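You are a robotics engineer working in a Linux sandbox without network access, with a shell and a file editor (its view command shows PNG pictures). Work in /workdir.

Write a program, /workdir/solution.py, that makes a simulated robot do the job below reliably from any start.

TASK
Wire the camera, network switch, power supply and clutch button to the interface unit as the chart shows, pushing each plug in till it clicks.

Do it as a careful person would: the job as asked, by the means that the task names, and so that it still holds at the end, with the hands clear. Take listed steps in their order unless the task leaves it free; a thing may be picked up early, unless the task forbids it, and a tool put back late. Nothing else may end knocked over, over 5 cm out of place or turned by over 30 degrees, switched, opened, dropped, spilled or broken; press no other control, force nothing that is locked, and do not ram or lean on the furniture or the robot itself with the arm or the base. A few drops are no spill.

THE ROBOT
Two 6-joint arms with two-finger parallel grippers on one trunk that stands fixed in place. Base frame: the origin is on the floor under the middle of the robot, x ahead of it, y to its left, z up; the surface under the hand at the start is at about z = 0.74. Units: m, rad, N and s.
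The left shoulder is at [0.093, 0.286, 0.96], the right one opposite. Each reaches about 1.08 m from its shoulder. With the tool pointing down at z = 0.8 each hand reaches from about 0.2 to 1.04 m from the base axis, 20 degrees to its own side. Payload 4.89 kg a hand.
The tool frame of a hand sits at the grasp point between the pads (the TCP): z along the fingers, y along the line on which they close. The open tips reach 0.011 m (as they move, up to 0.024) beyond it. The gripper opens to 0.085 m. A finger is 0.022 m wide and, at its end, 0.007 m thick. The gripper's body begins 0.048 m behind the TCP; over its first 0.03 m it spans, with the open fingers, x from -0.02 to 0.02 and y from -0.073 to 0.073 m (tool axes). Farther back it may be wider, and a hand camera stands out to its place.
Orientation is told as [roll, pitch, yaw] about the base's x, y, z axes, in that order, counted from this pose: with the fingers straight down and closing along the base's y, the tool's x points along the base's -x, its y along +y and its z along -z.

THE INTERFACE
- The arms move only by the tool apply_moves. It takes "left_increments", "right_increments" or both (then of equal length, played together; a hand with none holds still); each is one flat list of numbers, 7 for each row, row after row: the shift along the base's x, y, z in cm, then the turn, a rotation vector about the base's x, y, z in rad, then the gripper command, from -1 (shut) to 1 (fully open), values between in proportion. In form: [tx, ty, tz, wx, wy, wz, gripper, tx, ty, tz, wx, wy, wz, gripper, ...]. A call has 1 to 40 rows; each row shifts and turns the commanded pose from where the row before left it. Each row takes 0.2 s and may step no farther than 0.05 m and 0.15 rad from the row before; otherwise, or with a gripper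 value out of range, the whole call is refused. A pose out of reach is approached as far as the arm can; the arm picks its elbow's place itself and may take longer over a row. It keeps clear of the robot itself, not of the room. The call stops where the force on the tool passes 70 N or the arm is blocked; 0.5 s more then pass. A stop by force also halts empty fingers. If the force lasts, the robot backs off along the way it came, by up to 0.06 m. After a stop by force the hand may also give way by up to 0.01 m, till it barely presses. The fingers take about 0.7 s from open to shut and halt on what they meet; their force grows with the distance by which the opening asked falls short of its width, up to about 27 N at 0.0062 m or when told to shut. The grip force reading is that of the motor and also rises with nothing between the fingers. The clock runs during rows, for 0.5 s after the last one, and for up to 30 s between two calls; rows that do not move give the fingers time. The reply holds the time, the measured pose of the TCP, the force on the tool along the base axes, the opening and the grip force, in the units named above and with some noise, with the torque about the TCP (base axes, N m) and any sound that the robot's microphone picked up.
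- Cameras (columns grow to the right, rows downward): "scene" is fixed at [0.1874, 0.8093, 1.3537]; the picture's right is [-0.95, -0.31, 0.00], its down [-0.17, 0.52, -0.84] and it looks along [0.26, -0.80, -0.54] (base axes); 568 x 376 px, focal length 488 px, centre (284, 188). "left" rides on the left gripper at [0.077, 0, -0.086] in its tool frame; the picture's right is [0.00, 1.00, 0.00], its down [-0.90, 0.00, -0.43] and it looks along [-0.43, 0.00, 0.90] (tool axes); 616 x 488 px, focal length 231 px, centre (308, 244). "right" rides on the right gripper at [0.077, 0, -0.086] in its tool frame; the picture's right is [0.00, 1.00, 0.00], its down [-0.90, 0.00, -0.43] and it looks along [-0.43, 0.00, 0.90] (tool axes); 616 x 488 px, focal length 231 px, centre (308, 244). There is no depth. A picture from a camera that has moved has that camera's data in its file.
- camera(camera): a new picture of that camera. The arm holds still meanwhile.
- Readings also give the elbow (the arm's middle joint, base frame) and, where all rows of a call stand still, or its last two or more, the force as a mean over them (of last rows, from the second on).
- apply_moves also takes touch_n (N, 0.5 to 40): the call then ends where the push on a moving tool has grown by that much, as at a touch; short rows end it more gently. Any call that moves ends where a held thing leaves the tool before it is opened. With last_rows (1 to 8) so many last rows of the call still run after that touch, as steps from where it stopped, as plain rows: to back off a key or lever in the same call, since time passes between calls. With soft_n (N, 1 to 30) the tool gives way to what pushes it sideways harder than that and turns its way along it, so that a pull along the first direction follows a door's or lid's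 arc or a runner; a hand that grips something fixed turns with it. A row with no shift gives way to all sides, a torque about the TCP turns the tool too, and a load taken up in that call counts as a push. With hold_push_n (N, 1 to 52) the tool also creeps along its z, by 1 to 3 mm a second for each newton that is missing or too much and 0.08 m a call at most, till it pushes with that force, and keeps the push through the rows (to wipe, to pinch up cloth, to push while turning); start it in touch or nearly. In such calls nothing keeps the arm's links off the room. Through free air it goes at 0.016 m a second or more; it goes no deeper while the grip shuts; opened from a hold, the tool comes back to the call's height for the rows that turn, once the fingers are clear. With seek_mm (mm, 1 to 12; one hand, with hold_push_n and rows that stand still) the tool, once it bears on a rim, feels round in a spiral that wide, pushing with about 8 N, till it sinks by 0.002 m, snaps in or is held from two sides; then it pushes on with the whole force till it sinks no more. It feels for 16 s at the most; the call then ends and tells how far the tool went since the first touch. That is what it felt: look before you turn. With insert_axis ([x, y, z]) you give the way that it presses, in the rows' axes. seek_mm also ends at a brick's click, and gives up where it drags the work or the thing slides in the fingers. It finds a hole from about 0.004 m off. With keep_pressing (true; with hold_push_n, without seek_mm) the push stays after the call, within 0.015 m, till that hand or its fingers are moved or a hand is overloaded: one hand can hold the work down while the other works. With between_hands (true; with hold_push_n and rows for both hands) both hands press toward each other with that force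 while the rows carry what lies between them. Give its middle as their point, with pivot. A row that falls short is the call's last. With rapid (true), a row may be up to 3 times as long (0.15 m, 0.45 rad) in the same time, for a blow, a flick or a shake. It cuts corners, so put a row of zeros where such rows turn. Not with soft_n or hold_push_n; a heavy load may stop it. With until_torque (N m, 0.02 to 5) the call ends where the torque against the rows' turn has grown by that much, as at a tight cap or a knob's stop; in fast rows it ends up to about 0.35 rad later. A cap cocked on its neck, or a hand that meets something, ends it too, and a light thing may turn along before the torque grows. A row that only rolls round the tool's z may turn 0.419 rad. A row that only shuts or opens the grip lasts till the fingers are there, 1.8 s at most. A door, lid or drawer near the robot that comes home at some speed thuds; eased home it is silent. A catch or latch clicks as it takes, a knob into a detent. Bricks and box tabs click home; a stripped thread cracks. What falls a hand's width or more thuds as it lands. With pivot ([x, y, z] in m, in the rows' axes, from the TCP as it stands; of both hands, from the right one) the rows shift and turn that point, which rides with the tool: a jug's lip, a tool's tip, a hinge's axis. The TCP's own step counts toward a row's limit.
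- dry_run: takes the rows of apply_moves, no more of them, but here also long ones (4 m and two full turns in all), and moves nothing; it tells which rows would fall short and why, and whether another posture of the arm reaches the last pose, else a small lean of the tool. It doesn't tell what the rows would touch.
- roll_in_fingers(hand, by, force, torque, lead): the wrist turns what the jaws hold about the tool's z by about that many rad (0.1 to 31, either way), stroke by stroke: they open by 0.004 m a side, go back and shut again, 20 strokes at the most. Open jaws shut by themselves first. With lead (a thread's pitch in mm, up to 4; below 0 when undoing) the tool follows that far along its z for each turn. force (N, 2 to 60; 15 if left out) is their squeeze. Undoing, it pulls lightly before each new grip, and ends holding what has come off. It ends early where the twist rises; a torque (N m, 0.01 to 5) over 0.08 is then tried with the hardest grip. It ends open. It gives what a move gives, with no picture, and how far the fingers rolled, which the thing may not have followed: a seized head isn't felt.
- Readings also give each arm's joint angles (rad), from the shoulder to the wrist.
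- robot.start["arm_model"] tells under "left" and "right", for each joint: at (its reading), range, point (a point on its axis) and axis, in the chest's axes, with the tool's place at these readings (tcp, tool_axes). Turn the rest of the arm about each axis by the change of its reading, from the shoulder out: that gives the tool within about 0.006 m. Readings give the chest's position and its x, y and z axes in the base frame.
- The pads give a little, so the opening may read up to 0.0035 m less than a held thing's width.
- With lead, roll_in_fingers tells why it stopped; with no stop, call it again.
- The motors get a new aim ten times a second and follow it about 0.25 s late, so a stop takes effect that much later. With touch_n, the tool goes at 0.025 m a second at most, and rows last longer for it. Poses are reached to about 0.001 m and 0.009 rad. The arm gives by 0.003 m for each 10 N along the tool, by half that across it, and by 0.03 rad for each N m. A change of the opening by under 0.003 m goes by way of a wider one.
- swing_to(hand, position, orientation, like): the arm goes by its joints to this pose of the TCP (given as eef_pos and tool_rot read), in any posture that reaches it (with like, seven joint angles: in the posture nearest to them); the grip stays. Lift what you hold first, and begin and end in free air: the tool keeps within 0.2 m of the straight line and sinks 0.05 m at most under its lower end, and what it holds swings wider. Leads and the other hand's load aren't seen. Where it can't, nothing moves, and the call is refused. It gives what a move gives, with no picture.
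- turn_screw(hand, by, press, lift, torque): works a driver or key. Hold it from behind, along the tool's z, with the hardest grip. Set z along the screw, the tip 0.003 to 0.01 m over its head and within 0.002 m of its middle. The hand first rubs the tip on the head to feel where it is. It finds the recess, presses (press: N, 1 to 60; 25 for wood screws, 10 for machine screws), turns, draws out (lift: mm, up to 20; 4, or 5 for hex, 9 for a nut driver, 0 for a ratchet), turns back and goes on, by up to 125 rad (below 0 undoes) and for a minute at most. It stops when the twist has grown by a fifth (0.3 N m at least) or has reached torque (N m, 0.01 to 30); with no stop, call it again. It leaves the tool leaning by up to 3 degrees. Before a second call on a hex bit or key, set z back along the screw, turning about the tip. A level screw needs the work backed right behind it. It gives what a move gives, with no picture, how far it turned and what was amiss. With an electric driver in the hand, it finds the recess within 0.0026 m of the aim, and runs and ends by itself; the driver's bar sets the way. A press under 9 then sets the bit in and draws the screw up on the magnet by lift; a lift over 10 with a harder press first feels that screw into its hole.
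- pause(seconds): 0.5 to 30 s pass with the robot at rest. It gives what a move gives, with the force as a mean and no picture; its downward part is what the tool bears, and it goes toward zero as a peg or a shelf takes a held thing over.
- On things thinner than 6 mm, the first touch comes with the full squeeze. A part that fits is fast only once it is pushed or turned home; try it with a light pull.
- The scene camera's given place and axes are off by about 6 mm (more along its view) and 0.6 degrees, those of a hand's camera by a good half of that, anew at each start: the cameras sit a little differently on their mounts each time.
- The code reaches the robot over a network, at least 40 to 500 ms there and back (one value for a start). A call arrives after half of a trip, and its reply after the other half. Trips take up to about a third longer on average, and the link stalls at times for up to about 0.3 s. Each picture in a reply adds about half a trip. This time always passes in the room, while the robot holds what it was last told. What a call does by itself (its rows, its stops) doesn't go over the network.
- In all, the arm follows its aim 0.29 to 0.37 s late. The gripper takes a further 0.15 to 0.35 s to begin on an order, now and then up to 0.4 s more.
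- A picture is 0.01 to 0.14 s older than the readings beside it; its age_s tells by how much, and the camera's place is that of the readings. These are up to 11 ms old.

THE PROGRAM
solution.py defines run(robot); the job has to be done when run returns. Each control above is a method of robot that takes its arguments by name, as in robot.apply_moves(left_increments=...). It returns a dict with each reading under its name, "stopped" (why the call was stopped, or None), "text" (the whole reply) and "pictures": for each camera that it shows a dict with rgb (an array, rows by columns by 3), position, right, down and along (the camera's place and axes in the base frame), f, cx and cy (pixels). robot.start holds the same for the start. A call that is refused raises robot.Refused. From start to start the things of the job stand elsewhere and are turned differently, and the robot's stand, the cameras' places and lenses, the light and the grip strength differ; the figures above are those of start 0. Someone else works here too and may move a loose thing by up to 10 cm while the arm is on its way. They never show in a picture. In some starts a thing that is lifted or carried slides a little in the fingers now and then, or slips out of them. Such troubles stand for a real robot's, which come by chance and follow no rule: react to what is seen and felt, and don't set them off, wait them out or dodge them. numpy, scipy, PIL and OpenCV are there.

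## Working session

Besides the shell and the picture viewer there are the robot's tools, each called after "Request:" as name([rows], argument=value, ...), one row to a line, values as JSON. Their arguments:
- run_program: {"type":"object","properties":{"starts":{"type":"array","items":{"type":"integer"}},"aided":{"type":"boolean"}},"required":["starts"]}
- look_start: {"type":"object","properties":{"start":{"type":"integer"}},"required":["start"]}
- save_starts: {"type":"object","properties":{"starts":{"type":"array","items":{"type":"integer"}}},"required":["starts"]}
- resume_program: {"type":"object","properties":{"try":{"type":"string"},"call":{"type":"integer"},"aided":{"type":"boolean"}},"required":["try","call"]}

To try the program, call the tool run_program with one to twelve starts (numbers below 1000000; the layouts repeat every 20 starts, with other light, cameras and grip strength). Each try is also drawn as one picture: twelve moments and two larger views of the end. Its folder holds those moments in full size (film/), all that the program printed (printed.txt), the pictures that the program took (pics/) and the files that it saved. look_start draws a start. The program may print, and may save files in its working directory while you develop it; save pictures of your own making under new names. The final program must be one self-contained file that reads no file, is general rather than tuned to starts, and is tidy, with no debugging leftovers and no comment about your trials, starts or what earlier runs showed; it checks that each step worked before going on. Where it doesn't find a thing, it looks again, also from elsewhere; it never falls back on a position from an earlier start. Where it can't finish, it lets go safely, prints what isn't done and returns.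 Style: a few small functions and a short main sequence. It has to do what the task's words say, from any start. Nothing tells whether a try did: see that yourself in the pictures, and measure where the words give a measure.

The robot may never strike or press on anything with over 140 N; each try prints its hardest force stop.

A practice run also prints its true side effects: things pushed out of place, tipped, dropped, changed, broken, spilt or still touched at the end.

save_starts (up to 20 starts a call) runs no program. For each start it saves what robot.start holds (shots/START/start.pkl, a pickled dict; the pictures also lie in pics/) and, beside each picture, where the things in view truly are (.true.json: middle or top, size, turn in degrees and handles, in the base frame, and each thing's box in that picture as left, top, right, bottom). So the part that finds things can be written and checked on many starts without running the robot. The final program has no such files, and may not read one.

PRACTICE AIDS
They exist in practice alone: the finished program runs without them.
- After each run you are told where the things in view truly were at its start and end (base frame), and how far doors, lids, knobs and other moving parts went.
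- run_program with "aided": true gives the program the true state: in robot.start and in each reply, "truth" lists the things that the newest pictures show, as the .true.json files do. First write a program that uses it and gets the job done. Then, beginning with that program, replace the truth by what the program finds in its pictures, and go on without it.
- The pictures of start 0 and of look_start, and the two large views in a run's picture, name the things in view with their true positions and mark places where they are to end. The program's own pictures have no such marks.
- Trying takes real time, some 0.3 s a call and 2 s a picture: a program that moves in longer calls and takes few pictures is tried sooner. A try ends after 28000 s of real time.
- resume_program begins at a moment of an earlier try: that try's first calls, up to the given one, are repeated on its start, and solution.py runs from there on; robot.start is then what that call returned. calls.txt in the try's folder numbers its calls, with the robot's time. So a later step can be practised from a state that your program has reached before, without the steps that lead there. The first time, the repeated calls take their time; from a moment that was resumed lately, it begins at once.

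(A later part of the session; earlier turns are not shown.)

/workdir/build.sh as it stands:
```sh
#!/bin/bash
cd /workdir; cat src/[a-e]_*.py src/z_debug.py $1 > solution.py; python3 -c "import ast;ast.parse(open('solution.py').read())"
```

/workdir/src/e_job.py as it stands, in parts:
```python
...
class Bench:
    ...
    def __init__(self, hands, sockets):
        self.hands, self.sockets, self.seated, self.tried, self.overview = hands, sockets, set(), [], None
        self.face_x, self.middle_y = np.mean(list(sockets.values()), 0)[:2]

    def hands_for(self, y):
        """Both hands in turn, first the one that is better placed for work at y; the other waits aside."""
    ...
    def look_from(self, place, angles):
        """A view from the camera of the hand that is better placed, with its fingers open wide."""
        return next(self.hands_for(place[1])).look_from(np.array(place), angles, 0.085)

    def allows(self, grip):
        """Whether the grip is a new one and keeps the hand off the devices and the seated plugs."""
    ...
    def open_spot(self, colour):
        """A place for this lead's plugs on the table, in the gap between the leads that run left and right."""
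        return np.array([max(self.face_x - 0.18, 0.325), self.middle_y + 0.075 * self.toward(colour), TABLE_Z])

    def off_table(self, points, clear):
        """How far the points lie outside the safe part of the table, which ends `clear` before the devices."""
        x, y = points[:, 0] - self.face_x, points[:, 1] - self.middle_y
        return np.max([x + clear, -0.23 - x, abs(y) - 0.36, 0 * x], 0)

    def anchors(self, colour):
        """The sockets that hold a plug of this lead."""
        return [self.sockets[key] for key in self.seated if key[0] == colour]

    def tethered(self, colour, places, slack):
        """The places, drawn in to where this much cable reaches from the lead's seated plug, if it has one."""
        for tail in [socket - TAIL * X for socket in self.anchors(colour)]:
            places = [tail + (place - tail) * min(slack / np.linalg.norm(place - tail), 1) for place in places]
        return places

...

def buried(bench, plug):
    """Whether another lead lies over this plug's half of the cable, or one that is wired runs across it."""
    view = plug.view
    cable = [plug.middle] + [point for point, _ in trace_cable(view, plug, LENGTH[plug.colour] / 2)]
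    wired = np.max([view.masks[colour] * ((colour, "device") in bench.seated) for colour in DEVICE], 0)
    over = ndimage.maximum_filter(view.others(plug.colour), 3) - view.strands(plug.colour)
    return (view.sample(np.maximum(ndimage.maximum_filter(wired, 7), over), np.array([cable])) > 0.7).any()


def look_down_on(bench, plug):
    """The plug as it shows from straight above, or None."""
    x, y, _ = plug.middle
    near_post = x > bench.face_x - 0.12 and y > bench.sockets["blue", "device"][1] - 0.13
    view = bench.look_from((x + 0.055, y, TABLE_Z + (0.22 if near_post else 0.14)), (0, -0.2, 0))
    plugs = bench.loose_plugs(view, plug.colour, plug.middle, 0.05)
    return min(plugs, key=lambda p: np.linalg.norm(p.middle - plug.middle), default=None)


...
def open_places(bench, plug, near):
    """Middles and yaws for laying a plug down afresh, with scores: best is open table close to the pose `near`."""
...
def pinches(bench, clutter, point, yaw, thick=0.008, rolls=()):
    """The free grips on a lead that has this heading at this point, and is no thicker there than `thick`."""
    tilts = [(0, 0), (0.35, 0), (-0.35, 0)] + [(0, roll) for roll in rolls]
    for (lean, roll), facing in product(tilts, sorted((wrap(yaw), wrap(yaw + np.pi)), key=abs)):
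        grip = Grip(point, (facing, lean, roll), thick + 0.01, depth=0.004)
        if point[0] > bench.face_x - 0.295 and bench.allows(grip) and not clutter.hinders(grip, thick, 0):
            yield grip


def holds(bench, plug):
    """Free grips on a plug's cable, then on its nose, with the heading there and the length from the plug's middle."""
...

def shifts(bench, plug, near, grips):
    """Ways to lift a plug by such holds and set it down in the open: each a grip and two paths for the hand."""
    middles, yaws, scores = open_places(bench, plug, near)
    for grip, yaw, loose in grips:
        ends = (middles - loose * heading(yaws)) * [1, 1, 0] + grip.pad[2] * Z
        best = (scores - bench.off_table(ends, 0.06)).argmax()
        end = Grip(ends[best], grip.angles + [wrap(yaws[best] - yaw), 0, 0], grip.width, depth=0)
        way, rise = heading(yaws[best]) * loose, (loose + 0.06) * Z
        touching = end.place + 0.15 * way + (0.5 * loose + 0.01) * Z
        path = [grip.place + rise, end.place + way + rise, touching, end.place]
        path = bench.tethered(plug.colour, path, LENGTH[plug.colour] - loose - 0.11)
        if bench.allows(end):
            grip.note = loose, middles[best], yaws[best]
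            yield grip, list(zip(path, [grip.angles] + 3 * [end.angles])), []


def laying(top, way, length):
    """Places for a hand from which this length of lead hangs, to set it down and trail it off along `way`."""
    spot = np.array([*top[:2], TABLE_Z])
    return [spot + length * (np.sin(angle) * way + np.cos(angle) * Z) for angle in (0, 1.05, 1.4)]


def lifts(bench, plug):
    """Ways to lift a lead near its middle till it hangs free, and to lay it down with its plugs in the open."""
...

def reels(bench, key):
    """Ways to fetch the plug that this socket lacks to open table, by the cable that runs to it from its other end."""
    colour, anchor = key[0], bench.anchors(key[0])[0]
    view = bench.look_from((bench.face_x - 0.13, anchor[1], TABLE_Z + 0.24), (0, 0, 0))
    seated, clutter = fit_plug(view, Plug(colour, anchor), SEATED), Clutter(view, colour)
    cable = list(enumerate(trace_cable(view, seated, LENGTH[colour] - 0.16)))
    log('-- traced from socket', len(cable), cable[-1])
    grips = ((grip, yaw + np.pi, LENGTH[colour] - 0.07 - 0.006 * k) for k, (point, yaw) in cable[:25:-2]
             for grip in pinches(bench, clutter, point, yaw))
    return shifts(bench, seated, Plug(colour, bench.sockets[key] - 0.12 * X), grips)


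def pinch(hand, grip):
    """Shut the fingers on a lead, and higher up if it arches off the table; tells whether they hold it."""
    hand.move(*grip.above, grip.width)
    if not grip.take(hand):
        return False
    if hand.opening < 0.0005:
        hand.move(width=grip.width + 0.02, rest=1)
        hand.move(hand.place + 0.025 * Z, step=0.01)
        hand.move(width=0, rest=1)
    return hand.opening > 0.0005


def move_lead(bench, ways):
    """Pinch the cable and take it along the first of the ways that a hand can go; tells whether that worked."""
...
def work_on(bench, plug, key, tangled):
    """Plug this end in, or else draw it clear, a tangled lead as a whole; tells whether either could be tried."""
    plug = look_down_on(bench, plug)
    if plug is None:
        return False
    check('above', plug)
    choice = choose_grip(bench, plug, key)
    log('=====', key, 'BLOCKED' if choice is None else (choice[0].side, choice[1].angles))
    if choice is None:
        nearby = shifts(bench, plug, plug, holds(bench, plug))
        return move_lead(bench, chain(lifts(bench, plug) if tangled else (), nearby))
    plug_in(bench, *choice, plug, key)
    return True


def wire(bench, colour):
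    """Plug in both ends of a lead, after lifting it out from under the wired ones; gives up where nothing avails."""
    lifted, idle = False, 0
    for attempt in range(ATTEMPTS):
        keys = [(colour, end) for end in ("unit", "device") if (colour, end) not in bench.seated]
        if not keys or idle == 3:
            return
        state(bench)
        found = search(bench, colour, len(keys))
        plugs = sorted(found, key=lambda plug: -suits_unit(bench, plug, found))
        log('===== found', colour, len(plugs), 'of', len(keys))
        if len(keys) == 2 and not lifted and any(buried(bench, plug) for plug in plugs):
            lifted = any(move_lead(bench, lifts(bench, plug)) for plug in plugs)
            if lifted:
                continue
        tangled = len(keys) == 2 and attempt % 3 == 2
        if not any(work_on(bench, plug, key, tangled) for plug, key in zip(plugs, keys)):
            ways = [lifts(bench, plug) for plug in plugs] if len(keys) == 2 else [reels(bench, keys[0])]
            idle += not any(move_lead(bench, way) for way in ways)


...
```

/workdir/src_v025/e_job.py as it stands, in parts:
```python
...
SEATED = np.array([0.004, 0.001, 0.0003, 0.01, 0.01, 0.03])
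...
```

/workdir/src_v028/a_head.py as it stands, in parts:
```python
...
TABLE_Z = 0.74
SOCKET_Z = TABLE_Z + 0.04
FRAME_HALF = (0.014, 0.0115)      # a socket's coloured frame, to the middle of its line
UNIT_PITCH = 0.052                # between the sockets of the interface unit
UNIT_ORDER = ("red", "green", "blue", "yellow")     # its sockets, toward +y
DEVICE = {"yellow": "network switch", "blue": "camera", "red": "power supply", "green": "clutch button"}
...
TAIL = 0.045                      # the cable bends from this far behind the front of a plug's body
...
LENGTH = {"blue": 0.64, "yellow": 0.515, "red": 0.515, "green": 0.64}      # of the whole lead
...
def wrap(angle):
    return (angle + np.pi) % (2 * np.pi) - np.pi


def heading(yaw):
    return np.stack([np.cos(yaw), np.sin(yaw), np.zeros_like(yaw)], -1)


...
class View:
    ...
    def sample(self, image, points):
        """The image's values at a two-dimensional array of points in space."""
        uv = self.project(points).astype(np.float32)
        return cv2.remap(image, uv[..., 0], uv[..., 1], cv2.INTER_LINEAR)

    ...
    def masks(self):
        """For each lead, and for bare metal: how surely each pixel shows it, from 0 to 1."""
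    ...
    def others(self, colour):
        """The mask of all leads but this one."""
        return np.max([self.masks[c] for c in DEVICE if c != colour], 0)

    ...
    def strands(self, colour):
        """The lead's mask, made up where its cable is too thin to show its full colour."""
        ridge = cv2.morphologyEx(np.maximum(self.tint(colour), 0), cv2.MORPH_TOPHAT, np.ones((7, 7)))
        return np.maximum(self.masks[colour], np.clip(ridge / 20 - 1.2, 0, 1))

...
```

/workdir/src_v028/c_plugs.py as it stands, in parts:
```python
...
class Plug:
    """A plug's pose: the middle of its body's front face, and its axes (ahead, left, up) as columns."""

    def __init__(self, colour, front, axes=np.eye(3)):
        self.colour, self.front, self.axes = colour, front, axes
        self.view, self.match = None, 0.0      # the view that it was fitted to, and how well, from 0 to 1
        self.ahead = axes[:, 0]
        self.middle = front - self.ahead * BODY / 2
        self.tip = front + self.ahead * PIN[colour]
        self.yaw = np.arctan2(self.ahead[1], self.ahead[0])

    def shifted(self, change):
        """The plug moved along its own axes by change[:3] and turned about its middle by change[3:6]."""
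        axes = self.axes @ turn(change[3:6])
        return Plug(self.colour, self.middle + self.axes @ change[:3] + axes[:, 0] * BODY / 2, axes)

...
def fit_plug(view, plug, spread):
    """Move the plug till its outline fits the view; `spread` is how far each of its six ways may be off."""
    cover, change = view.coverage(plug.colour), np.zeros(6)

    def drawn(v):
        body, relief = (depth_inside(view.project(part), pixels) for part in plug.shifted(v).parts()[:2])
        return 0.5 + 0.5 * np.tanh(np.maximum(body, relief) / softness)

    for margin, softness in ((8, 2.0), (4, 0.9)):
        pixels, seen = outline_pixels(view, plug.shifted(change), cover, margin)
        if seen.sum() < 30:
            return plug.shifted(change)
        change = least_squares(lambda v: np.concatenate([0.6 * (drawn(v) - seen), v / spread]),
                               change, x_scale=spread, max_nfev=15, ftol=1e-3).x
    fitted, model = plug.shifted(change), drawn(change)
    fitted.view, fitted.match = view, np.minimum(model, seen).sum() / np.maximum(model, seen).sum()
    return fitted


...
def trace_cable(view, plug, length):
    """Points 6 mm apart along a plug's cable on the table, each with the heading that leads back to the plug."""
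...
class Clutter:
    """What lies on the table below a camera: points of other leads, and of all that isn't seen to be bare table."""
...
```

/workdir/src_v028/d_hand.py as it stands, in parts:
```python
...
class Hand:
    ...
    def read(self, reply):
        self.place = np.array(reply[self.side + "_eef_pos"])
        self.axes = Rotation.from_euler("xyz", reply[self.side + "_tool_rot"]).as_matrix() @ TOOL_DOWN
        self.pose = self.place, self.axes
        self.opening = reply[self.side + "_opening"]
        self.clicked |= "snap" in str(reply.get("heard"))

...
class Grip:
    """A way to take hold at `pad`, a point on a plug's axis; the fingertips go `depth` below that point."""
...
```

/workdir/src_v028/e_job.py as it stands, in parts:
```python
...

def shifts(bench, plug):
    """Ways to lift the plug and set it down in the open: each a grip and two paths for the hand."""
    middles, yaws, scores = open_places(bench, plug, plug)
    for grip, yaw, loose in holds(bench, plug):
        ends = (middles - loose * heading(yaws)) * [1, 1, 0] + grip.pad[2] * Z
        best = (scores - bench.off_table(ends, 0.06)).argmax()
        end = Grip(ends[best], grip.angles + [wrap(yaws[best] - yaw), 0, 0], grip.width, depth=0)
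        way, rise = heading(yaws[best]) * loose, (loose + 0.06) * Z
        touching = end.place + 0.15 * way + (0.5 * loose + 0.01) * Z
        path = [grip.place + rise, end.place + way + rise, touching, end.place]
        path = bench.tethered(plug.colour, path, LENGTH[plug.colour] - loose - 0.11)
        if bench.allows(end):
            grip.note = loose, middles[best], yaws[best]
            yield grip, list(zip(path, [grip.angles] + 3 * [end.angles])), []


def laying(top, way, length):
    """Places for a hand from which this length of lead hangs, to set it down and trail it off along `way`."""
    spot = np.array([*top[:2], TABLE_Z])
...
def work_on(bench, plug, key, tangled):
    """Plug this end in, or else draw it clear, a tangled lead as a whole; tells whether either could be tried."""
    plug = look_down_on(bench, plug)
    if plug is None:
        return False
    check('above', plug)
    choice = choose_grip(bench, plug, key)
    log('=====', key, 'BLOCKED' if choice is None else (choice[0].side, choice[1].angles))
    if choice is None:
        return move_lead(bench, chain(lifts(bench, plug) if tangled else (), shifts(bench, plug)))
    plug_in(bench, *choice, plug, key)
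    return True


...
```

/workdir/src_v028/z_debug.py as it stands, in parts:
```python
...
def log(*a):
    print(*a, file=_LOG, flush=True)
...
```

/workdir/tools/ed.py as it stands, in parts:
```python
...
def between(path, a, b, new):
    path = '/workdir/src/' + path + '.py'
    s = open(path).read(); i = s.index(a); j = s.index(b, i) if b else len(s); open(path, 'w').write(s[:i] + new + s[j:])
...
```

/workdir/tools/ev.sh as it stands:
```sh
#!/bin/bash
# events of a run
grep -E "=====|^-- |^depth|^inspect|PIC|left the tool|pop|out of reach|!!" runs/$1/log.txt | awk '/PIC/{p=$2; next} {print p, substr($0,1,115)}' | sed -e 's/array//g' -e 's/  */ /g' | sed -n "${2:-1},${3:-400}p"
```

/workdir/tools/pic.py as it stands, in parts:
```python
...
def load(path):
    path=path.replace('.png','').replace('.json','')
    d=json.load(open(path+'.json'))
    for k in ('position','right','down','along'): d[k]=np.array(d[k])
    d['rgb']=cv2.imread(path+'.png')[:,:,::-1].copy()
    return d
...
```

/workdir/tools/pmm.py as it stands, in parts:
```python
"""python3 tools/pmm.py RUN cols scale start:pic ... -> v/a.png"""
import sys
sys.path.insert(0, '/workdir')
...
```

```bash
cd /workdir && PYTHONPATH=. python3 - <<'E'
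from tools.ed import *
import shutil
old = open('/workdir/src_v028/e_job.py').read()
between(J, 'def reels(', 'def pinch(', '''def reels(bench, colour):
    """Ways to fetch a loose plug to open table by lifting the cable that runs to it from the lead's seated plug."""
    socket, toward = bench.anchors(colour)[0], bench.toward(colour)
    view = bench.look_from((bench.face_x - 0.13, socket[1], TABLE_Z + 0.24), (0, 0, 0))
    cable = trace_cable(view, fit_plug(view, Plug(colour, socket), SEATED), LENGTH[colour] - 0.16)
    clutter, spot = Clutter(view, colour), np.array([bench.open_spot(colour)[0], socket[1], TABLE_Z])
    log('-- traced from socket', len(cable), cable[-1])
    for k in range(len(cable) - 1, 25, -2):
        (point, yaw), slack = cable[k], 0.006 * k - 0.025
        loose = LENGTH[colour] - slack - 0.08
        height = min(loose + 0.05, 0.9 * slack + 0.04)
        top = spot + np.sqrt(max(loose ** 2 - height ** 2, 0)) * heading(yaw) + height * Z
        top[0] = min(top[0], bench.face_x)
        way, swing = -toward * Y, 0
        if loose < 0.26:      # so short an end stands out stiffly from the fingers, and is turned along the table
            way, swing = 0.3 * way + 0.2 * X, wrap(-toward * np.pi / 2 - yaw)
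        path = bench.tethered(colour, np.array([top, top] + laying(spot, way, loose)[1:]), slack)
        for grip in pinches(bench, clutter, point, yaw):
            grip.note = k
            yield grip, list(zip(path, [grip.angles] + 3 * [grip.angles + [swing, 0, 0]])), []


''')
sub(J, "[reels(bench, keys[0])]", "[reels(bench, colour)]")
sub(J, '''        for tail in [socket - TAIL * X for socket in self.anchors(colour)]:
            places = [tail + (place - tail) * min(slack / np.linalg.norm(place - tail), 1) for place in places]
''', '''        for tail in [socket - TAIL * X for socket in self.anchors(colour)]:
            places = tail + (places - tail) * np.minimum(slack / np.linalg.norm(places - tail, axis=1), 1)[:, None]
''')
between(J, 'def shifts(', 'def laying(', '''def shifts(bench, plug):
    """Ways to lift the plug and set it down in the open: each a grip and two paths for the hand."""
    middles, yaws, scores = open_places(bench, plug, plug)
    for grip, yaw, loose in holds(bench, plug):
        ends = (middles - loose * heading(yaws)) * [1, 1, 0] + grip.pad[2] * Z
        slack, behind = LENGTH[plug.colour] - loose - 0.11, ends - 0.06 * heading(yaws)
        strain = np.linalg.norm(behind - bench.tethered(plug.colour, behind, slack - 0.04), axis=1)
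        best = (scores - bench.off_table(ends, 0.06) - strain).argmax()
        end = Grip(ends[best], grip.angles + [wrap(yaws[best] - yaw), 0, 0], grip.width, depth=0)
        way, rise = heading(yaws[best]) * loose, (loose + 0.06) * Z
        touching = end.place + 0.15 * way + (0.5 * loose + 0.01) * Z
        path = np.array([grip.place + rise, end.place + way + rise, touching, end.place])
        if bench.allows(end):
            grip.note = loose, middles[best], yaws[best]
            yield grip, list(zip(bench.tethered(plug.colour, path, slack), [grip.angles] + 3 * [end.angles])), []


''')
sub(J, '''        nearby = shifts(bench, plug, plug, holds(bench, plug))
        return move_lead(bench, chain(lifts(bench, plug) if tangled else (), nearby))
''', '''        return move_lead(bench, chain(lifts(bench, plug) if tangled else (), shifts(bench, plug)))
''')
sub(C, '''        if seen.sum() < 30:
            return plug.shifted(change)
''', '''        if seen.sum() < 30:
            return Plug(plug.colour, plug.front, plug.axes, view)
''')
sub(C, '''    def __init__(self, colour, front, axes=np.eye(3)):
        self.colour, self.front, self.axes = colour, front, axes
        self.view, self.match = None, 0.0      # the view that it was fitted to, and how well, from 0 to 1
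''', '''    def __init__(self, colour, front, axes=np.eye(3), view=None):
        self.colour, self.front, self.axes = colour, front, axes
        self.view, self.match = view, 0.0      # the view that it was fitted to, and how well, from 0 to 1
''')
E
python3 - <<'E'
import json, glob, numpy as np
for s in range(20):
    T = json.load(open(f'/workdir/shots/{s}/pics/000_scene.true.json'))['things']
    for c in ('right', 'left'):
        T += json.load(open(f'/workdir/shots/{s}/pics/000_{c}.true.json'))['things']
    import re
    face = None
    for f in glob.glob('/workdir/runs/02*/log.txt'):
        if int(f.split('start')[1].split('/')[0]) % 20 == s:
            l = next((l for l in open(f) if l.startswith('STATE')), None)
            if l: st = eval(l.split(' ', 2)[2]); face = np.mean([v[0] for v in st['sockets'].values()]); ym = np.mean([v[1] for v in st['sockets'].values()]); break
    out = []
    for c in ('yellow', 'blue', 'red', 'green'):
        t = next((t for t in T if t['name'] == c + ' lead'), None); p = [t['centre'] for t in T if t['name'] == c + ' plug']
        if t and p and face: out.append(f"{c[0]}: min {min(q[0] for q in t['corners']) - face:.3f} plug {min(q[0] for q in p) - face:.2f},{np.mean([q[1] for q in p]) - ym:.2f}")
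    print(s, face and round(face, 3), ' | '.join(out))
E
```

```text
0 0.565 y: min -0.112 plug -0.12,-0.02 | b: min -0.218 plug -0.23,-0.04 | r: min -0.222 plug -0.22,0.05 | g: min -0.096 plug -0.08,0.09
1 0.515 y: min -0.099 plug -0.10,-0.13 | b: min -0.239 plug -0.24,-0.16 | r: min -0.299 plug -0.25,-0.00 | g: min -0.262 plug -0.15,-0.00
2 0.615 y: min -0.210 plug -0.08,-0.11 | b: min -0.220 plug -0.23,-0.09 | r: min -0.237 plug -0.24,0.08 | g: min -0.092 plug -0.11,0.02
3 0.515 y: min -0.181 plug -0.17,-0.07 | b: min -0.233 plug -0.22,-0.15 | r: min -0.255 plug -0.26,0.05 | g: min -0.168 plug -0.12,0.12
4 0.565 y: min -0.097 plug -0.11,-0.10 | b: min -0.249 plug -0.22,-0.07 | r: min -0.136 plug -0.10,0.20 | g: min -0.223 plug -0.10,0.02
5 0.615 y: min -0.111 plug -0.12,-0.15 | b: min -0.294 plug -0.24,-0.16 | r: min -0.263 plug -0.25,-0.00 | g: min -0.253 plug -0.10,0.16
6 0.515 y: min -0.179 plug -0.09,-0.03 | b: min -0.279 plug -0.17,-0.05 | g: min -0.217 plug -0.10,0.08
7 0.514 y: min -0.243 plug -0.15,-0.09 | b: min -0.202 plug -0.21,-0.17 | r: min -0.290 plug -0.25,0.09 | g: min -0.083 plug -0.08,0.10
8 0.515 y: min -0.087 plug -0.09,-0.01 | b: min -0.271 plug -0.22,-0.15 | r: min -0.297 plug -0.22,0.05 | g: min -0.180 plug -0.08,0.14
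9 0.565 y: min -0.128 plug -0.10,-0.15 | b: min -0.236 plug -0.24,-0.04 | r: min -0.226 plug -0.23,0.12 | g: min -0.113 plug -0.09,0.12
10 None 
11 0.665 y: min -0.171 plug -0.10,-0.09 | b: min -0.215 plug -0.23,-0.11 | r: min -0.282 plug -0.23,0.02 | g: min -0.136 plug -0.11,0.00
12 0.565 y: min -0.089 plug -0.10,-0.13 | b: min -0.216 plug -0.23,-0.05 | r: min -0.185 plug -0.15,0.15 | g: min -0.115 plug -0.10,0.00
13 0.615 y: min -0.095 plug -0.10,-0.15 | b: min -0.258 plug -0.26,-0.03 | r: min -0.215 plug -0.22,0.15 | g: min -0.097 plug -0.11,0.16
14 None 
15 None 
16 0.465 y: min -0.097 plug -0.10,-0.06 | b: min -0.217 plug -0.22,-0.09 | r: min -0.259 plug -0.26,0.03 | g: min -0.109 plug -0.12,0.07
17 0.615 y: min -0.116 plug -0.12,-0.10 | b: min -0.228 plug -0.23,-0.03 | r: min -0.301 plug -0.25,0.03 | g: min -0.144 plug -0.10,0.02
18 0.565 y: min -0.187 plug -0.11,-0.20 | b: min -0.229 plug -0.23,-0.07 | r: min -0.230 plug -0.24,0.06 | g: min -0.142 plug -0.15,0.00
19 0.615 y: min -0.129 plug -0.13,-0.07 | b: min -0.243 plug -0.25,-0.00 | r: min -0.288 plug -0.21,0.12 | g: min -0.096 plug -0.10,0.19
```

```bash
cd /workdir && PYTHONPATH=. python3 - <<'E'
from tools.ed import *
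between(J, 'def buried(', 'def look_down_on(', '''def lies_badly(bench, plug):
    """Whether this plug's half of the cable lies at the table's edge, under another lead or across a wired one."""
    view = plug.view
    cable = np.array([plug.middle] + [point for point, _ in trace_cable(view, plug, LENGTH[plug.colour] / 2)])
    wired = np.max([view.masks[colour] * ((colour, "device") in bench.seated) for colour in DEVICE], 0)
    over = ndimage.maximum_filter(view.others(plug.colour), 3) - view.strands(plug.colour)
    crossed = view.sample(np.maximum(ndimage.maximum_filter(wired, 7), over), cable[None]) > 0.7
    log('  edge', cable[:, 0].min() - bench.edge_x, crossed.any())
    return crossed.any() or cable[:, 0].min() < bench.edge_x + 0.04


''')
sub(J, "any(buried(bench, plug) for plug in plugs)", "any(lies_badly(bench, plug) for plug in plugs)")
sub(J, '''"""Plug in both ends of a lead, after lifting it out from under the wired ones; gives up where nothing avails."""''',
 '''"""Plug in both ends of a lead, after laying it out afresh if it lies badly; gives up where nothing avails."""''')
sub(J, '''        self.face_x, self.middle_y = np.mean(list(sockets.values()), 0)[:2]
''', '''        self.face_x, self.middle_y = np.mean(list(sockets.values()), 0)[:2]
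        self.edge_x = self.face_x - APRON
''')
sub(J, "point[0] > bench.face_x - 0.295", "point[0] > bench.edge_x + 0.01")
sub(A, '''SOCKET_Z = TABLE_Z + 0.04
''', '''SOCKET_Z = TABLE_Z + 0.04
APRON = 0.305                     # depth of the table in front of the devices
''')
E
./build.sh
```

```text
(no output)
```

Request:
run_program(starts=[85,45,86,88,81,91,11,97,87,99], aided=true)

```text
start 85: the program ran to its end; ended at 842 s after 410 calls; force stops 0; side effects: none; picture: runs/030_start85/film.png
truly, at the start (base frame, m): blue lead middle [0.366, -0.222, 0.743]; blue plug middle [0.425, -0.069, 0.747], turned -12.0 degrees; blue plug middle [0.376, -0.059, 0.747], turned -12.0 degrees; yellow lead middle [0.557, -0.173, 0.743]; yellow plug middle [0.541, -0.037, 0.747], turned 22.0 degrees; yellow plug middle [0.495, -0.056, 0.747], turned 22.0 degrees; red lead middle [0.377, 0.229, 0.743]; red plug middle [0.414, 0.1, 0.747], turned -175.0 degrees; red plug middle [0.364, 0.095, 0.747], turned -175.0 degrees; green lead middle [0.446, 0.397, 0.743]; green plug middle [0.558, 0.274, 0.747], turned -146.0 degrees; green plug middle [0.516, 0.246, 0.747], turned -146.0 degrees
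truly, at the end (base frame, m): blue lead middle [0.459, 0.276, 0.754]; blue plug middle [0.599, 0.126, 0.78], turned -92.0 degrees; blue plug middle [0.599, 0.425, 0.78], turned -89.0 degrees; yellow lead middle [0.489, 0.233, 0.761]; yellow plug middle [0.601, 0.178, 0.78], turned -90.0 degrees; yellow plug middle [0.601, 0.3, 0.78], turned -91.0 degrees; red lead middle [0.472, -0.037, 0.759]; red plug middle [0.6, 0.022, 0.78], turned -90.0 degrees; red plug middle [0.599, -0.101, 0.781], turned -88.0 degrees; green lead middle [0.457, -0.071, 0.757]; green plug middle [0.602, 0.074, 0.78], turned -90.0 degrees; green plug middle [0.602, -0.225, 0.78], turned -90.0 degrees; toothed slide middle [0.425, -0.651, 0.76], turned -90.0 degrees; new pinion middle [0.45, -0.55, 0.751], turned -90.0 degrees; thumb nut middle [0.58, -0.54, 0.747], turned -90.0 degrees; toothed slide middle [0.435, -0.769, 0.76], turned 90.0 degrees

start 45: the program ran to its end; ended at 776 s after 362 calls; force stops 0; side effects: none; picture: runs/030_start45/film.png
truly, at the start (base frame, m): blue lead middle [0.366, -0.222, 0.743]; blue plug middle [0.425, -0.069, 0.747], turned -12.0 degrees; blue plug middle [0.376, -0.059, 0.747], turned -12.0 degrees; yellow lead middle [0.557, -0.173, 0.743]; yellow plug middle [0.541, -0.037, 0.747], turned 22.0 degrees; yellow plug middle [0.494, -0.056, 0.747], turned 22.0 degrees; red lead middle [0.377, 0.229, 0.743]; red plug middle [0.414, 0.1, 0.747], turned -175.0 degrees; red plug middle [0.364, 0.095, 0.747], turned -175.0 degrees; green lead middle [0.446, 0.396, 0.743]; green plug middle [0.558, 0.274, 0.747], turned -146.0 degrees; green plug middle [0.516, 0.246, 0.747], turned -146.0 degrees
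truly, at the end (base frame, m): blue lead middle [0.459, 0.276, 0.753]; blue plug middle [0.599, 0.127, 0.779], turned -92.0 degrees; blue plug middle [0.599, 0.425, 0.78], turned -89.0 degrees; yellow lead middle [0.489, 0.235, 0.761]; yellow plug middle [0.601, 0.178, 0.78], turned -90.0 degrees; yellow plug middle [0.601, 0.3, 0.78], turned -90.0 degrees; red lead middle [0.472, -0.035, 0.758]; red plug middle [0.6, 0.022, 0.78], turned -90.0 degrees; red plug middle [0.6, -0.1, 0.78], turned -90.0 degrees; green lead middle [0.457, -0.072, 0.757]; green plug middle [0.602, 0.074, 0.78], turned -90.0 degrees; green plug middle [0.602, -0.225, 0.78], turned -90.0 degrees; toothed slide middle [0.425, -0.651, 0.76], turned -90.0 degrees; new pinion middle [0.45, -0.55, 0.751], turned -90.0 degrees; thumb nut middle [0.58, -0.54, 0.747], turned -90.0 degrees; toothed slide middle [0.435, -0.769, 0.76], turned 90.0 degrees

start 86: the program ran to its end; ended at 789 s after 373 calls; force stops 0; side effects: none; picture: runs/030_start86/film.png
truly, at the start (base frame, m): blue lead middle [0.284, -0.303, 0.743]; blue plug middle [0.346, -0.151, 0.747], turned -13.0 degrees; blue plug middle [0.297, -0.14, 0.747], turned -13.0 degrees; yellow lead middle [0.389, -0.251, 0.743]; yellow plug middle [0.467, -0.14, 0.747], turned -24.0 degrees; yellow plug middle [0.421, -0.12, 0.747], turned -24.0 degrees; red lead middle [0.238, 0.079, 0.738]; red plug middle [0.326, -0.021, 0.747], turned -148.0 degrees; red plug middle [0.283, -0.047, 0.747], turned -148.0 degrees; green lead middle [0.367, 0.134, 0.743]; green plug middle [0.458, -0.006, 0.747], turned -156.0 degrees; green plug middle [0.412, -0.026, 0.747], turned -156.0 degrees; gear cover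 middle [0.58, -0.69, 0.76], turned -90.0 degrees; wiring chart middle [0.78, -0.158, 0.873], turned -90.0 degrees; light switch rocker middle [0.935, 0.15, 1.123], turned to 7.0 degrees (shut -7.0, open 7.0); thumb nut middle [0.48, -0.68, 0.747], turned -90.0 degrees
truly, at the end (base frame, m): blue lead middle [0.358, 0.076, 0.76]; blue plug middle [0.499, 0.225, 0.78], turned 91.0 degrees; blue plug middle [0.499, -0.074, 0.78], turned 90.0 degrees; yellow lead middle [0.373, 0.037, 0.758]; yellow plug middle [0.501, -0.022, 0.78], turned -90.0 degrees; yellow plug middle [0.501, 0.1, 0.78], turned -90.0 degrees; red lead middle [0.372, -0.24, 0.76]; red plug middle [0.499, -0.178, 0.781], turned -91.0 degrees; red plug middle [0.5, -0.3, 0.78], turned -90.0 degrees; green lead middle [0.357, -0.266, 0.756]; green plug middle [0.502, -0.126, 0.78], turned -90.0 degrees; green plug middle [0.502, -0.425, 0.78], turned -91.0 degrees; thumb nut middle [0.48, -0.68, 0.747], turned -90.0 degrees; thumb nut middle [0.48, -0.74, 0.747], turned -90.0 degrees; new pinion middle [0.35, -0.75, 0.751], turned -90.0 degrees; gear cover middle [0.58, -0.69, 0.76], turned -90.0 degrees
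truly, parts that move: light switch rocker turns from -7 (shut) to 7 (open) degrees: 7 at the start, 7 to 7 on the way, 7 at the end

start 88: the program ran to its end; ended at 881 s after 362 calls; force stops 0; side effects: none; picture: runs/030_start88/film.png
truly, at the start (base frame, m): blue lead middle [0.29, -0.259, 0.743]; blue plug middle [0.348, -0.106, 0.747], turned -12.0 degrees; blue plug middle [0.299, -0.096, 0.747], turned -12.0 degrees; yellow lead middle [0.46, -0.09, 0.743]; yellow plug middle [0.476, 0.044, 0.747], turned 4.0 degrees; yellow plug middle [0.426, 0.041, 0.747], turned 4.0 degrees; red lead middle [0.268, 0.226, 0.743]; red plug middle [0.34, 0.113, 0.747], turned -158.0 degrees; red plug middle [0.293, 0.094, 0.747], turned -158.0 degrees; green lead middle [0.399, 0.344, 0.743]; green plug middle [0.484, 0.202, 0.747], turned -158.0 degrees; green plug middle [0.437, 0.183, 0.747], turned -158.0 degrees; wiring chart middle [0.783, -0.089, 0.873], turned -96.0 degrees
truly, at the end (base frame, m): blue lead middle [0.358, 0.225, 0.756]; blue plug middle [0.499, 0.076, 0.78], turned -90.0 degrees; blue plug middle [0.5, 0.375, 0.78], turned -90.0 degrees; yellow lead middle [0.373, 0.186, 0.757]; yellow plug middle [0.502, 0.128, 0.78], turned -90.0 degrees; yellow plug middle [0.501, 0.25, 0.78], turned -90.0 degrees; red lead middle [0.372, -0.088, 0.763]; red plug middle [0.5, -0.15, 0.78], turned 90.0 degrees; red plug middle [0.5, -0.028, 0.78], turned 90.0 degrees; green lead middle [0.357, -0.118, 0.755]; green plug middle [0.502, 0.024, 0.78], turned -90.0 degrees; green plug middle [0.502, -0.275, 0.78], turned -90.0 degrees; thumb nut middle [0.48, -0.59, 0.747], turned -90.0 degrees; new pinion middle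 [0.35, -0.6, 0.751], turned -90.0 degrees; thumb nut middle [0.48, -0.53, 0.747], turned -90.0 degrees; toothed slide middle [0.325, -0.701, 0.76], turned -90.0 degrees

start 81: the program ran to its end; ended at 794 s after 335 calls; force stops 0; side effects: none; picture: runs/030_start81/film.png
truly, at the start (base frame, m): blue lead middle [0.33, -0.316, 0.743]; blue plug middle [0.321, -0.153, 0.747], turned 12.0 degrees; blue plug middle [0.272, -0.163, 0.747], turned 12.0 degrees; yellow lead middle [0.453, -0.258, 0.743]; yellow plug middle [0.463, -0.123, 0.747], turned 6.0 degrees; yellow plug middle [0.413, -0.128, 0.747], turned 6.0 degrees; red lead middle [0.257, 0.122, 0.743]; red plug middle [0.316, 0.003, 0.747], turned -164.0 degrees; red plug middle [0.268, -0.011, 0.747], turned -164.0 degrees; green lead middle [0.322, 0.149, 0.743]; green plug middle [0.412, 0.01, 0.747], turned -156.0 degrees; green plug middle [0.366, -0.011, 0.747], turned -156.0 degrees; wiring chart middle [0.783, -0.171, 0.873], turned -92.0 degrees; light switch rocker middle [0.935, 0.25, 1.123], turned to 7.0 degrees (shut -7.0, open 7.0); gear cover middle [0.58, -0.59, 0.76], turned -90.0 degrees; thumb nut middle [0.48, -0.58, 0.747], turned -90.0 degrees
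truly, at the end (base frame, m): blue lead middle [0.358, 0.17, 0.754]; blue plug middle [0.499, 0.026, 0.78], turned -91.0 degrees; blue plug middle [0.499, 0.324, 0.78], turned -89.0 degrees; yellow lead middle [0.372, 0.136, 0.76]; yellow plug middle [0.501, 0.078, 0.78], turned -89.0 degrees; yellow plug middle [0.502, 0.2, 0.78], turned -90.0 degrees; red lead middle [0.372, -0.139, 0.76]; red plug middle [0.5, -0.078, 0.78], turned -90.0 degrees; red plug middle [0.499, -0.2, 0.781], turned -91.0 degrees; green lead middle [0.359, -0.171, 0.764]; green plug middle [0.502, -0.325, 0.78], turned 90.0 degrees; green plug middle [0.502, -0.026, 0.78], turned 90.0 degrees; thumb nut middle [0.48, -0.58, 0.747], turned -90.0 degrees; thumb nut middle [0.48, -0.64, 0.747], turned -90.0 degrees; new pinion middle [0.35, -0.65, 0.751], turned -90.0 degrees; gear cover middle [0.58, -0.59, 0.76], turned -90.0 degrees
truly, parts that move: light switch rocker turns from -7 (shut) to 7 (open) degrees: 7 at the start, 7 to 7 on the way, 7 at the end

start 91: the program ran to its end; ended at 755 s after 389 calls; force stops 0; side effects: none; picture: runs/030_start91/film.png
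truly, at the start (base frame, m): blue lead middle [0.527, -0.259, 0.744]; blue plug middle [0.482, -0.101, 0.747], turned 17.0 degrees; blue plug middle [0.44, -0.123, 0.747], turned 26.0 degrees; yellow lead middle [0.544, -0.219, 0.743]; yellow plug middle [0.611, -0.104, 0.747], turned -13.0 degrees; yellow plug middle [0.565, -0.083, 0.747], turned -19.0 degrees; red lead middle [0.424, 0.147, 0.743]; red plug middle [0.483, 0.027, 0.747], turned -165.0 degrees; red plug middle [0.435, 0.014, 0.747], turned -165.0 degrees; green lead middle [0.563, 0.166, 0.743]; green plug middle [0.609, 0.007, 0.747], turned -173.0 degrees; green plug middle [0.559, 0.001, 0.747], turned -173.0 degrees; thumb nut middle [0.63, -0.58, 0.747], turned -90.0 degrees; gear cover middle [0.73, -0.59, 0.76], turned -90.0 degrees; thumb nut middle [0.63, -0.64, 0.747], turned -90.0 degrees; new pinion middle [0.5, -0.65, 0.751], turned -90.0 degrees
truly, at the end (base frame, m): blue lead middle [0.508, 0.178, 0.753]; blue plug middle [0.649, 0.027, 0.78], turned -91.0 degrees; blue plug middle [0.65, 0.325, 0.78], turned -90.0 degrees; yellow lead middle [0.588, 0.118, 0.77]; yellow plug middle [0.651, 0.078, 0.78], turned -90.0 degrees; yellow plug middle [0.652, 0.2, 0.78], turned -90.0 degrees; red lead middle [0.522, -0.128, 0.763]; red plug middle [0.649, -0.078, 0.78], turned -92.0 degrees; red plug middle [0.65, -0.2, 0.78], turned -90.0 degrees; green lead middle [0.508, -0.167, 0.755]; green plug middle [0.652, -0.026, 0.78], turned -90.0 degrees; green plug middle [0.652, -0.325, 0.78], turned -90.0 degrees; new pinion middle [0.5, -0.65, 0.751], turned -90.0 degrees; toothed slide middle [0.475, -0.751, 0.76], turned -90.0 degrees; thumb nut middle [0.63, -0.58, 0.747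], turned -90.0 degrees; thumb nut middle [0.63, -0.64, 0.747], turned -90.0 degrees

start 11: the program ran to its end; ended at 711 s after 393 calls; force stops 0; side effects: none; picture: runs/030_start11/film.png
truly, at the start (base frame, m): blue lead middle [0.527, -0.259, 0.744]; blue plug middle [0.482, -0.101, 0.747], turned 17.0 degrees; blue plug middle [0.44, -0.123, 0.747], turned 26.0 degrees; yellow lead middle [0.544, -0.219, 0.743]; yellow plug middle [0.611, -0.104, 0.747], turned -13.0 degrees; yellow plug middle [0.565, -0.083, 0.747], turned -19.0 degrees; red lead middle [0.424, 0.147, 0.743]; red plug middle [0.483, 0.027, 0.747], turned -165.0 degrees; red plug middle [0.435, 0.014, 0.747], turned -165.0 degrees; green lead middle [0.563, 0.166, 0.743]; green plug middle [0.609, 0.007, 0.747], turned -173.0 degrees; green plug middle [0.559, 0.001, 0.747], turned -173.0 degrees; wiring chart middle [0.961, -0.133, 0.873], turned -90.0 degrees
truly, at the end (base frame, m): blue lead middle [0.588, 0.146, 0.773]; blue plug middle [0.649, 0.025, 0.781], turned -88.0 degrees; blue plug middle [0.649, 0.324, 0.781], turned -89.0 degrees; yellow lead middle [0.524, 0.138, 0.755]; yellow plug middle [0.651, 0.078, 0.78], turned -90.0 degrees; yellow plug middle [0.652, 0.2, 0.78], turned -90.0 degrees; red lead middle [0.522, -0.145, 0.759]; red plug middle [0.65, -0.078, 0.78], turned -90.0 degrees; red plug middle [0.65, -0.2, 0.78], turned -90.0 degrees; green lead middle [0.507, -0.17, 0.756]; green plug middle [0.652, -0.026, 0.78], turned -90.0 degrees; green plug middle [0.652, -0.325, 0.78], turned -90.0 degrees; new pinion middle [0.5, -0.65, 0.751], turned -90.0 degrees; toothed slide middle [0.475, -0.751, 0.76], turned -90.0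 degrees; thumb nut middle [0.63, -0.58, 0.747], turned -90.0 degrees; thumb nut middle [0.63, -0.64, 0.747], turned -90.0 degrees

start 97: the program ran to its end; ended at 777 s after 325 calls; force stops 0; side effects: none; picture: runs/030_start97/film.png
truly, at the start (base frame, m): blue lead middle [0.44, -0.143, 0.743]; blue plug middle [0.431, 0.02, 0.747], turned 13.0 degrees; blue plug middle [0.382, 0.01, 0.747], turned 14.0 degrees; yellow lead middle [0.518, -0.18, 0.743]; yellow plug middle [0.544, -0.043, 0.747], turned -3.0 degrees; yellow plug middle [0.498, -0.052, 0.747], turned 1.0 degrees; red lead middle [0.354, 0.209, 0.742]; red plug middle [0.413, 0.089, 0.747], turned -164.0 degrees; red plug middle [0.365, 0.076, 0.747], turned -164.0 degrees; green lead middle [0.509, 0.231, 0.743]; green plug middle [0.561, 0.074, 0.747], turned -170.0 degrees; green plug middle [0.511, 0.065, 0.747], turned -170.0 degrees; wiring chart middle [0.879, 0.033, 0.873], turned -93.0 degrees
truly, at the end (base frame, m): blue lead middle [0.457, 0.226, 0.757]; blue plug middle [0.599, 0.076, 0.78], turned -91.0 degrees; blue plug middle [0.599, 0.374, 0.781], turned -89.0 degrees; yellow lead middle [0.474, 0.179, 0.757]; yellow plug middle [0.601, 0.128, 0.78], turned -90.0 degrees; yellow plug middle [0.601, 0.25, 0.78], turned -90.0 degrees; red lead middle [0.474, -0.087, 0.759]; red plug middle [0.6, -0.028, 0.78], turned -90.0 degrees; red plug middle [0.6, -0.15, 0.78], turned -90.0 degrees; green lead middle [0.458, -0.116, 0.755]; green plug middle [0.602, 0.024, 0.78], turned -90.0 degrees; green plug middle [0.602, -0.275, 0.78], turned -90.0 degrees; new pinion middle [0.45, -0.6, 0.751], turned -90.0 degrees; toothed slide middle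 [0.425, -0.701, 0.76], turned -90.0 degrees; thumb nut middle [0.58, -0.59, 0.747], turned -90.0 degrees; thumb nut middle [0.58, -0.53, 0.747], turned -90.0 degrees

start 87: the program ran to its end; ended at 651 s after 298 calls; force stops 0; side effects: none; picture: runs/030_start87/film.png
truly, at the start (base frame, m): blue lead middle [0.382, -0.268, 0.743]; blue plug middle [0.352, -0.107, 0.747], turned 19.0 degrees; blue plug middle [0.305, -0.124, 0.747], turned 19.0 degrees; yellow lead middle [0.331, -0.153, 0.747]; yellow plug middle [0.414, -0.049, 0.747], turned -28.0 degrees; yellow plug middle [0.369, -0.025, 0.747], turned -28.0 degrees; red lead middle [0.26, 0.273, 0.743]; red plug middle [0.314, 0.15, 0.747], turned -167.0 degrees; red plug middle [0.265, 0.139, 0.747], turned -167.0 degrees; green lead middle [0.458, 0.315, 0.743]; green plug middle [0.489, 0.152, 0.747], turned -178.0 degrees; green plug middle [0.439, 0.15, 0.747], turned -178.0 degrees; light switch rocker middle [0.935, 0.3, 1.123], turned to 7.0 degrees (shut -7.0, open 7.0); wiring chart middle [0.764, 0.028, 0.873], turned -88.0 degrees
truly, at the end (base frame, m): blue lead middle [0.358, 0.222, 0.755]; blue plug middle [0.499, 0.076, 0.78], turned -91.0 degrees; blue plug middle [0.499, 0.375, 0.781], turned -90.0 degrees; yellow lead middle [0.372, 0.18, 0.764]; yellow plug middle [0.501, 0.128, 0.78], turned -90.0 degrees; yellow plug middle [0.501, 0.25, 0.78], turned -90.0 degrees; red lead middle [0.372, -0.094, 0.763]; red plug middle [0.5, -0.15, 0.78], turned 90.0 degrees; red plug middle [0.5, -0.028, 0.78], turned 90.0 degrees; green lead middle [0.358, -0.121, 0.755]; green plug middle [0.502, 0.024, 0.78], turned -90.0 degrees; green plug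 middle [0.502, -0.275, 0.78], turned -90.0 degrees; thumb nut middle [0.48, -0.59, 0.747], turned -90.0 degrees; new pinion middle [0.35, -0.6, 0.751], turned -90.0 degrees; thumb nut middle [0.48, -0.53, 0.747], turned -90.0 degrees; toothed slide middle [0.325, -0.701, 0.76], turned -90.0 degrees
truly, parts that move: light switch rocker turns from -7 (shut) to 7 (open) degrees: 7 at the start, 7 to 7 on the way, 7 at the end

start 99: the program ran to its end; ended at 648 s after 305 calls; force stops 0; side effects: none; picture: runs/030_start99/film.png
truly, at the start (base frame, m): blue lead middle [0.412, -0.215, 0.743]; blue plug middle [0.419, -0.051, 0.747], turned 6.0 degrees; blue plug middle [0.369, -0.057, 0.747], turned 6.0 degrees; yellow lead middle [0.52, -0.251, 0.743]; yellow plug middle [0.534, -0.116, 0.747], turned 5.0 degrees; yellow plug middle [0.484, -0.121, 0.747], turned 5.0 degrees; red lead middle [0.376, 0.195, 0.743]; red plug middle [0.447, 0.082, 0.747], turned -158.0 degrees; red plug middle [0.401, 0.063, 0.747], turned -158.0 degrees; green lead middle [0.545, 0.299, 0.743]; green plug middle [0.57, 0.135, 0.747], turned 180.0 degrees; green plug middle [0.519, 0.135, 0.747], turned 180.0 degrees; wiring chart middle [0.867, -0.141, 0.873], turned -95.0 degrees
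truly, at the end (base frame, m): blue lead middle [0.458, 0.126, 0.755]; blue plug middle [0.599, -0.024, 0.78], turned -91.0 degrees; blue plug middle [0.599, 0.275, 0.78], turned -90.0 degrees; yellow lead middle [0.473, 0.09, 0.758]; yellow plug middle [0.601, 0.028, 0.78], turned -90.0 degrees; yellow plug middle [0.601, 0.15, 0.78], turned -90.0 degrees; red lead middle [0.472, -0.182, 0.759]; red plug middle [0.6, -0.128, 0.78], turned -90.0 degrees; red plug middle [0.6, -0.25, 0.78], turned -90.0 degrees; green lead middle [0.457, -0.222, 0.757]; green plug middle [0.602, -0.076, 0.78], turned -90.0 degrees; green plug middle [0.602, -0.375, 0.78], turned -90.0 degrees; new pinion middle [0.45, -0.7, 0.751], turned -90.0 degrees; thumb nut middle [0.58, -0.63, 0.747], turned -90.0 degrees; toothed slide middle [0.425, -0.801, 0.76], turned -90.0 degrees; thumb nut middle [0.58, -0.69, 0.747], turned -90.0 degrees
```

```bash
cd /workdir; cp -r src src_v030; python3 tools/brief.py 030 | cut -c1-260; python3 tools/edge.py | grep 030: | sed -E 's/02[0-9]:[^ ]+ ?//g'; grep -hE "heard: .*(pop|thud)|left the tool" runs/030_*/log.txt | wc -l
```

```text
11 |Y: L0 L0 Pru25 ok Pd29 ok |B: L0 L0 Bu37 d0 Bd38 d L0 L0 Pu45 x tx tok Pd49 ok |R: L Bu57 d0 Pd58 ok Bu62 d Pu65 ok |G: L Pu73 x tok Pd77 ok
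45 |Y: Pu21 ok Pd25 ok |B: L Pu33 x tok Bd37 d Bd40 d Bd43 d Pd46 ok |R: L Pu54 ok Pd58 ok |G: L Pu66 ok Pd70 ok
81 |Y: Pru21 ok Pd25 ok |B: Pu29 ok Pd33 ok |R: L0 L0 Pu41 ok Pd45 ok |G: L Bu53 d Bu56 L Bu61 d! Pd63 ok Pu67 ok
85 |Y: Pu21 ok Pd25 ok |B: L Pu33 ok Bd37 d Bd40 d Bd43 d Pd46 COR209 rg0.5:064 rg-0.5:152 rg0.75:001 rg-0.75: Pd49 ok |R: L Pu57 ok Pd61 ok |G: L0 L Pu71 ok Pd75 ok
86 OOR#21 |Y: Pu21 ok Bd25 d Pd28 ok |B: L Pu36 ok Bd40 d Pd43 ok |R: L0 L0 Bu51 d L Pu58 ok Pd62 ok |G: L Pu70 ok Pd74 ok
87 |Y: Pu21 ok Pd25 ok |B: Pu29 ok Pd33 ok |R: L Pu41 ok Pd45 ok |G: L Pu53 ok Pd57 ok
88 |Y: Bu21 d Bu24 d Pu27 ok Bd31 d Pd34 ok |B: Pu38 ok Bd42 d Pd45 ok |R: L Pu53 ok Pd57 ok |G: L Pu65 ok Pd69 ok
91 |Y: L Pu25 x tok Pd29 ok |B: Bu33 d Pu36 ok Pd40 ok |R: L Pu48 ok Pd52 ok |G: L Pu60 ok Bd64 d Pd67 ok
97 |Y: Pu21 ok Bd25 d Pd28 ok |B: Pu32 ok Pd36 ok |R: L0 L Bu46 d0 Pd47 ok Pu51 ok |G: L Pu59 x tx tok Pd63 ok
99 |Y: Pu21 ok Bd25 d Pd28 ok |B: Pu32 ok Pd36 ok |R: L Pu44 ok Pd48 ok |G: L Pu56 ok Pd60 ok
('blue', 1) 030:6->6(92)
('blue', 5) 030:11->11(86) 030:11->12(86)
('blue', 6) 030:9->9(61)
('blue', 8) 030:9->3(102)
('blue', 11) 030:5->9(-97) 030:11->9(79)
('blue', 17) 030:7->7(92)
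('blue', 19) 030:6->6(88)
('green', 1) 030:13->20(35)
('green', 7) 030:8->8(-74)
('green', 11) 030:11->11(-71) 030:12->13(-78)
('green', 19) 030:10->10(-80)
('red', 1) 030:6->4(-111)
('red', 5) 030:6->6(-87) 030:8->7(-79)
('red', 6) 030:9->7(-89)
('red', 7) 030:6->4(-124)
('red', 8) 030:7->4(-118)
('red', 11) 030:10->20(25) 030:6->5(-65)
('red', 19) 030:8->11(-77)
('yellow', 11) 030:21->17(65) 030:3->11(116)
0
```

```bash
cd /workdir && python3 tools/pmm.py 030 4 0.6 45:32 45:36 45:37 45:39 45:40 45:42 45:43 45:45 81:52 81:53 81:55 81:60 88:20 88:23 88:26 88:41; tools/ev.sh 030_start45 12 28; grep "edge" runs/030_start88/log.txt | head -8
```

```text
PIC33 ===== ('blue', 'unit') ('left', ([1.6887, 0.1 , 0. ]))
PIC35 depth [0.0057 0.0006 0.0008] 
PIC35 depth tilted 0.1 [ 0.0066 0.0003 -0.0017] snap
PIC36 ===== found blue 1 of 1
PIC37 ===== ('blue', 'device') BLOCKED
PIC37 -- drag left [0.4152 0.0567 0.743 ] [1.3999 0. 0. ] 4 0 (0.078, ([0.4855, 0.1398, 0.747 ]), np.float64(
PIC37 -- moved True
PIC39 ===== found blue 1 of 1
PIC40 ===== ('blue', 'device') BLOCKED
PIC40 -- drag left [0.5194 0.1418 0.743 ] [1.5674 0. 0. ] 4 0 (0.03, ([0.4655, 0.1598, 0.747 ]), np.float64(1
PIC40 -- moved True
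PIC42 ===== found blue 1 of 1
PIC43 ===== ('blue', 'device') BLOCKED
PIC43 -- drag left [0.4569 0.1848 0.743 ] [-1.4974 0. 0. ] 4 0 (0.03, ([0.3855, 0.3698, 0.747 ]), np.float6
PIC43 -- moved True
PIC45 ===== found blue 1 of 1
PIC46 ===== ('blue', 'device') ('left', ([1.5883, 0.32 , 0. ]))
  edge 0.23154851547541855 False
  edge 0.2169073450312491 False
  edge 0.19290065944155688 False
  edge 0.16459771415500496 False
  edge 0.17285454575310566 False
  edge 0.1281838973541185 False
  edge 0.10073087725383956 False
  edge 0.05028530261611891 False
```

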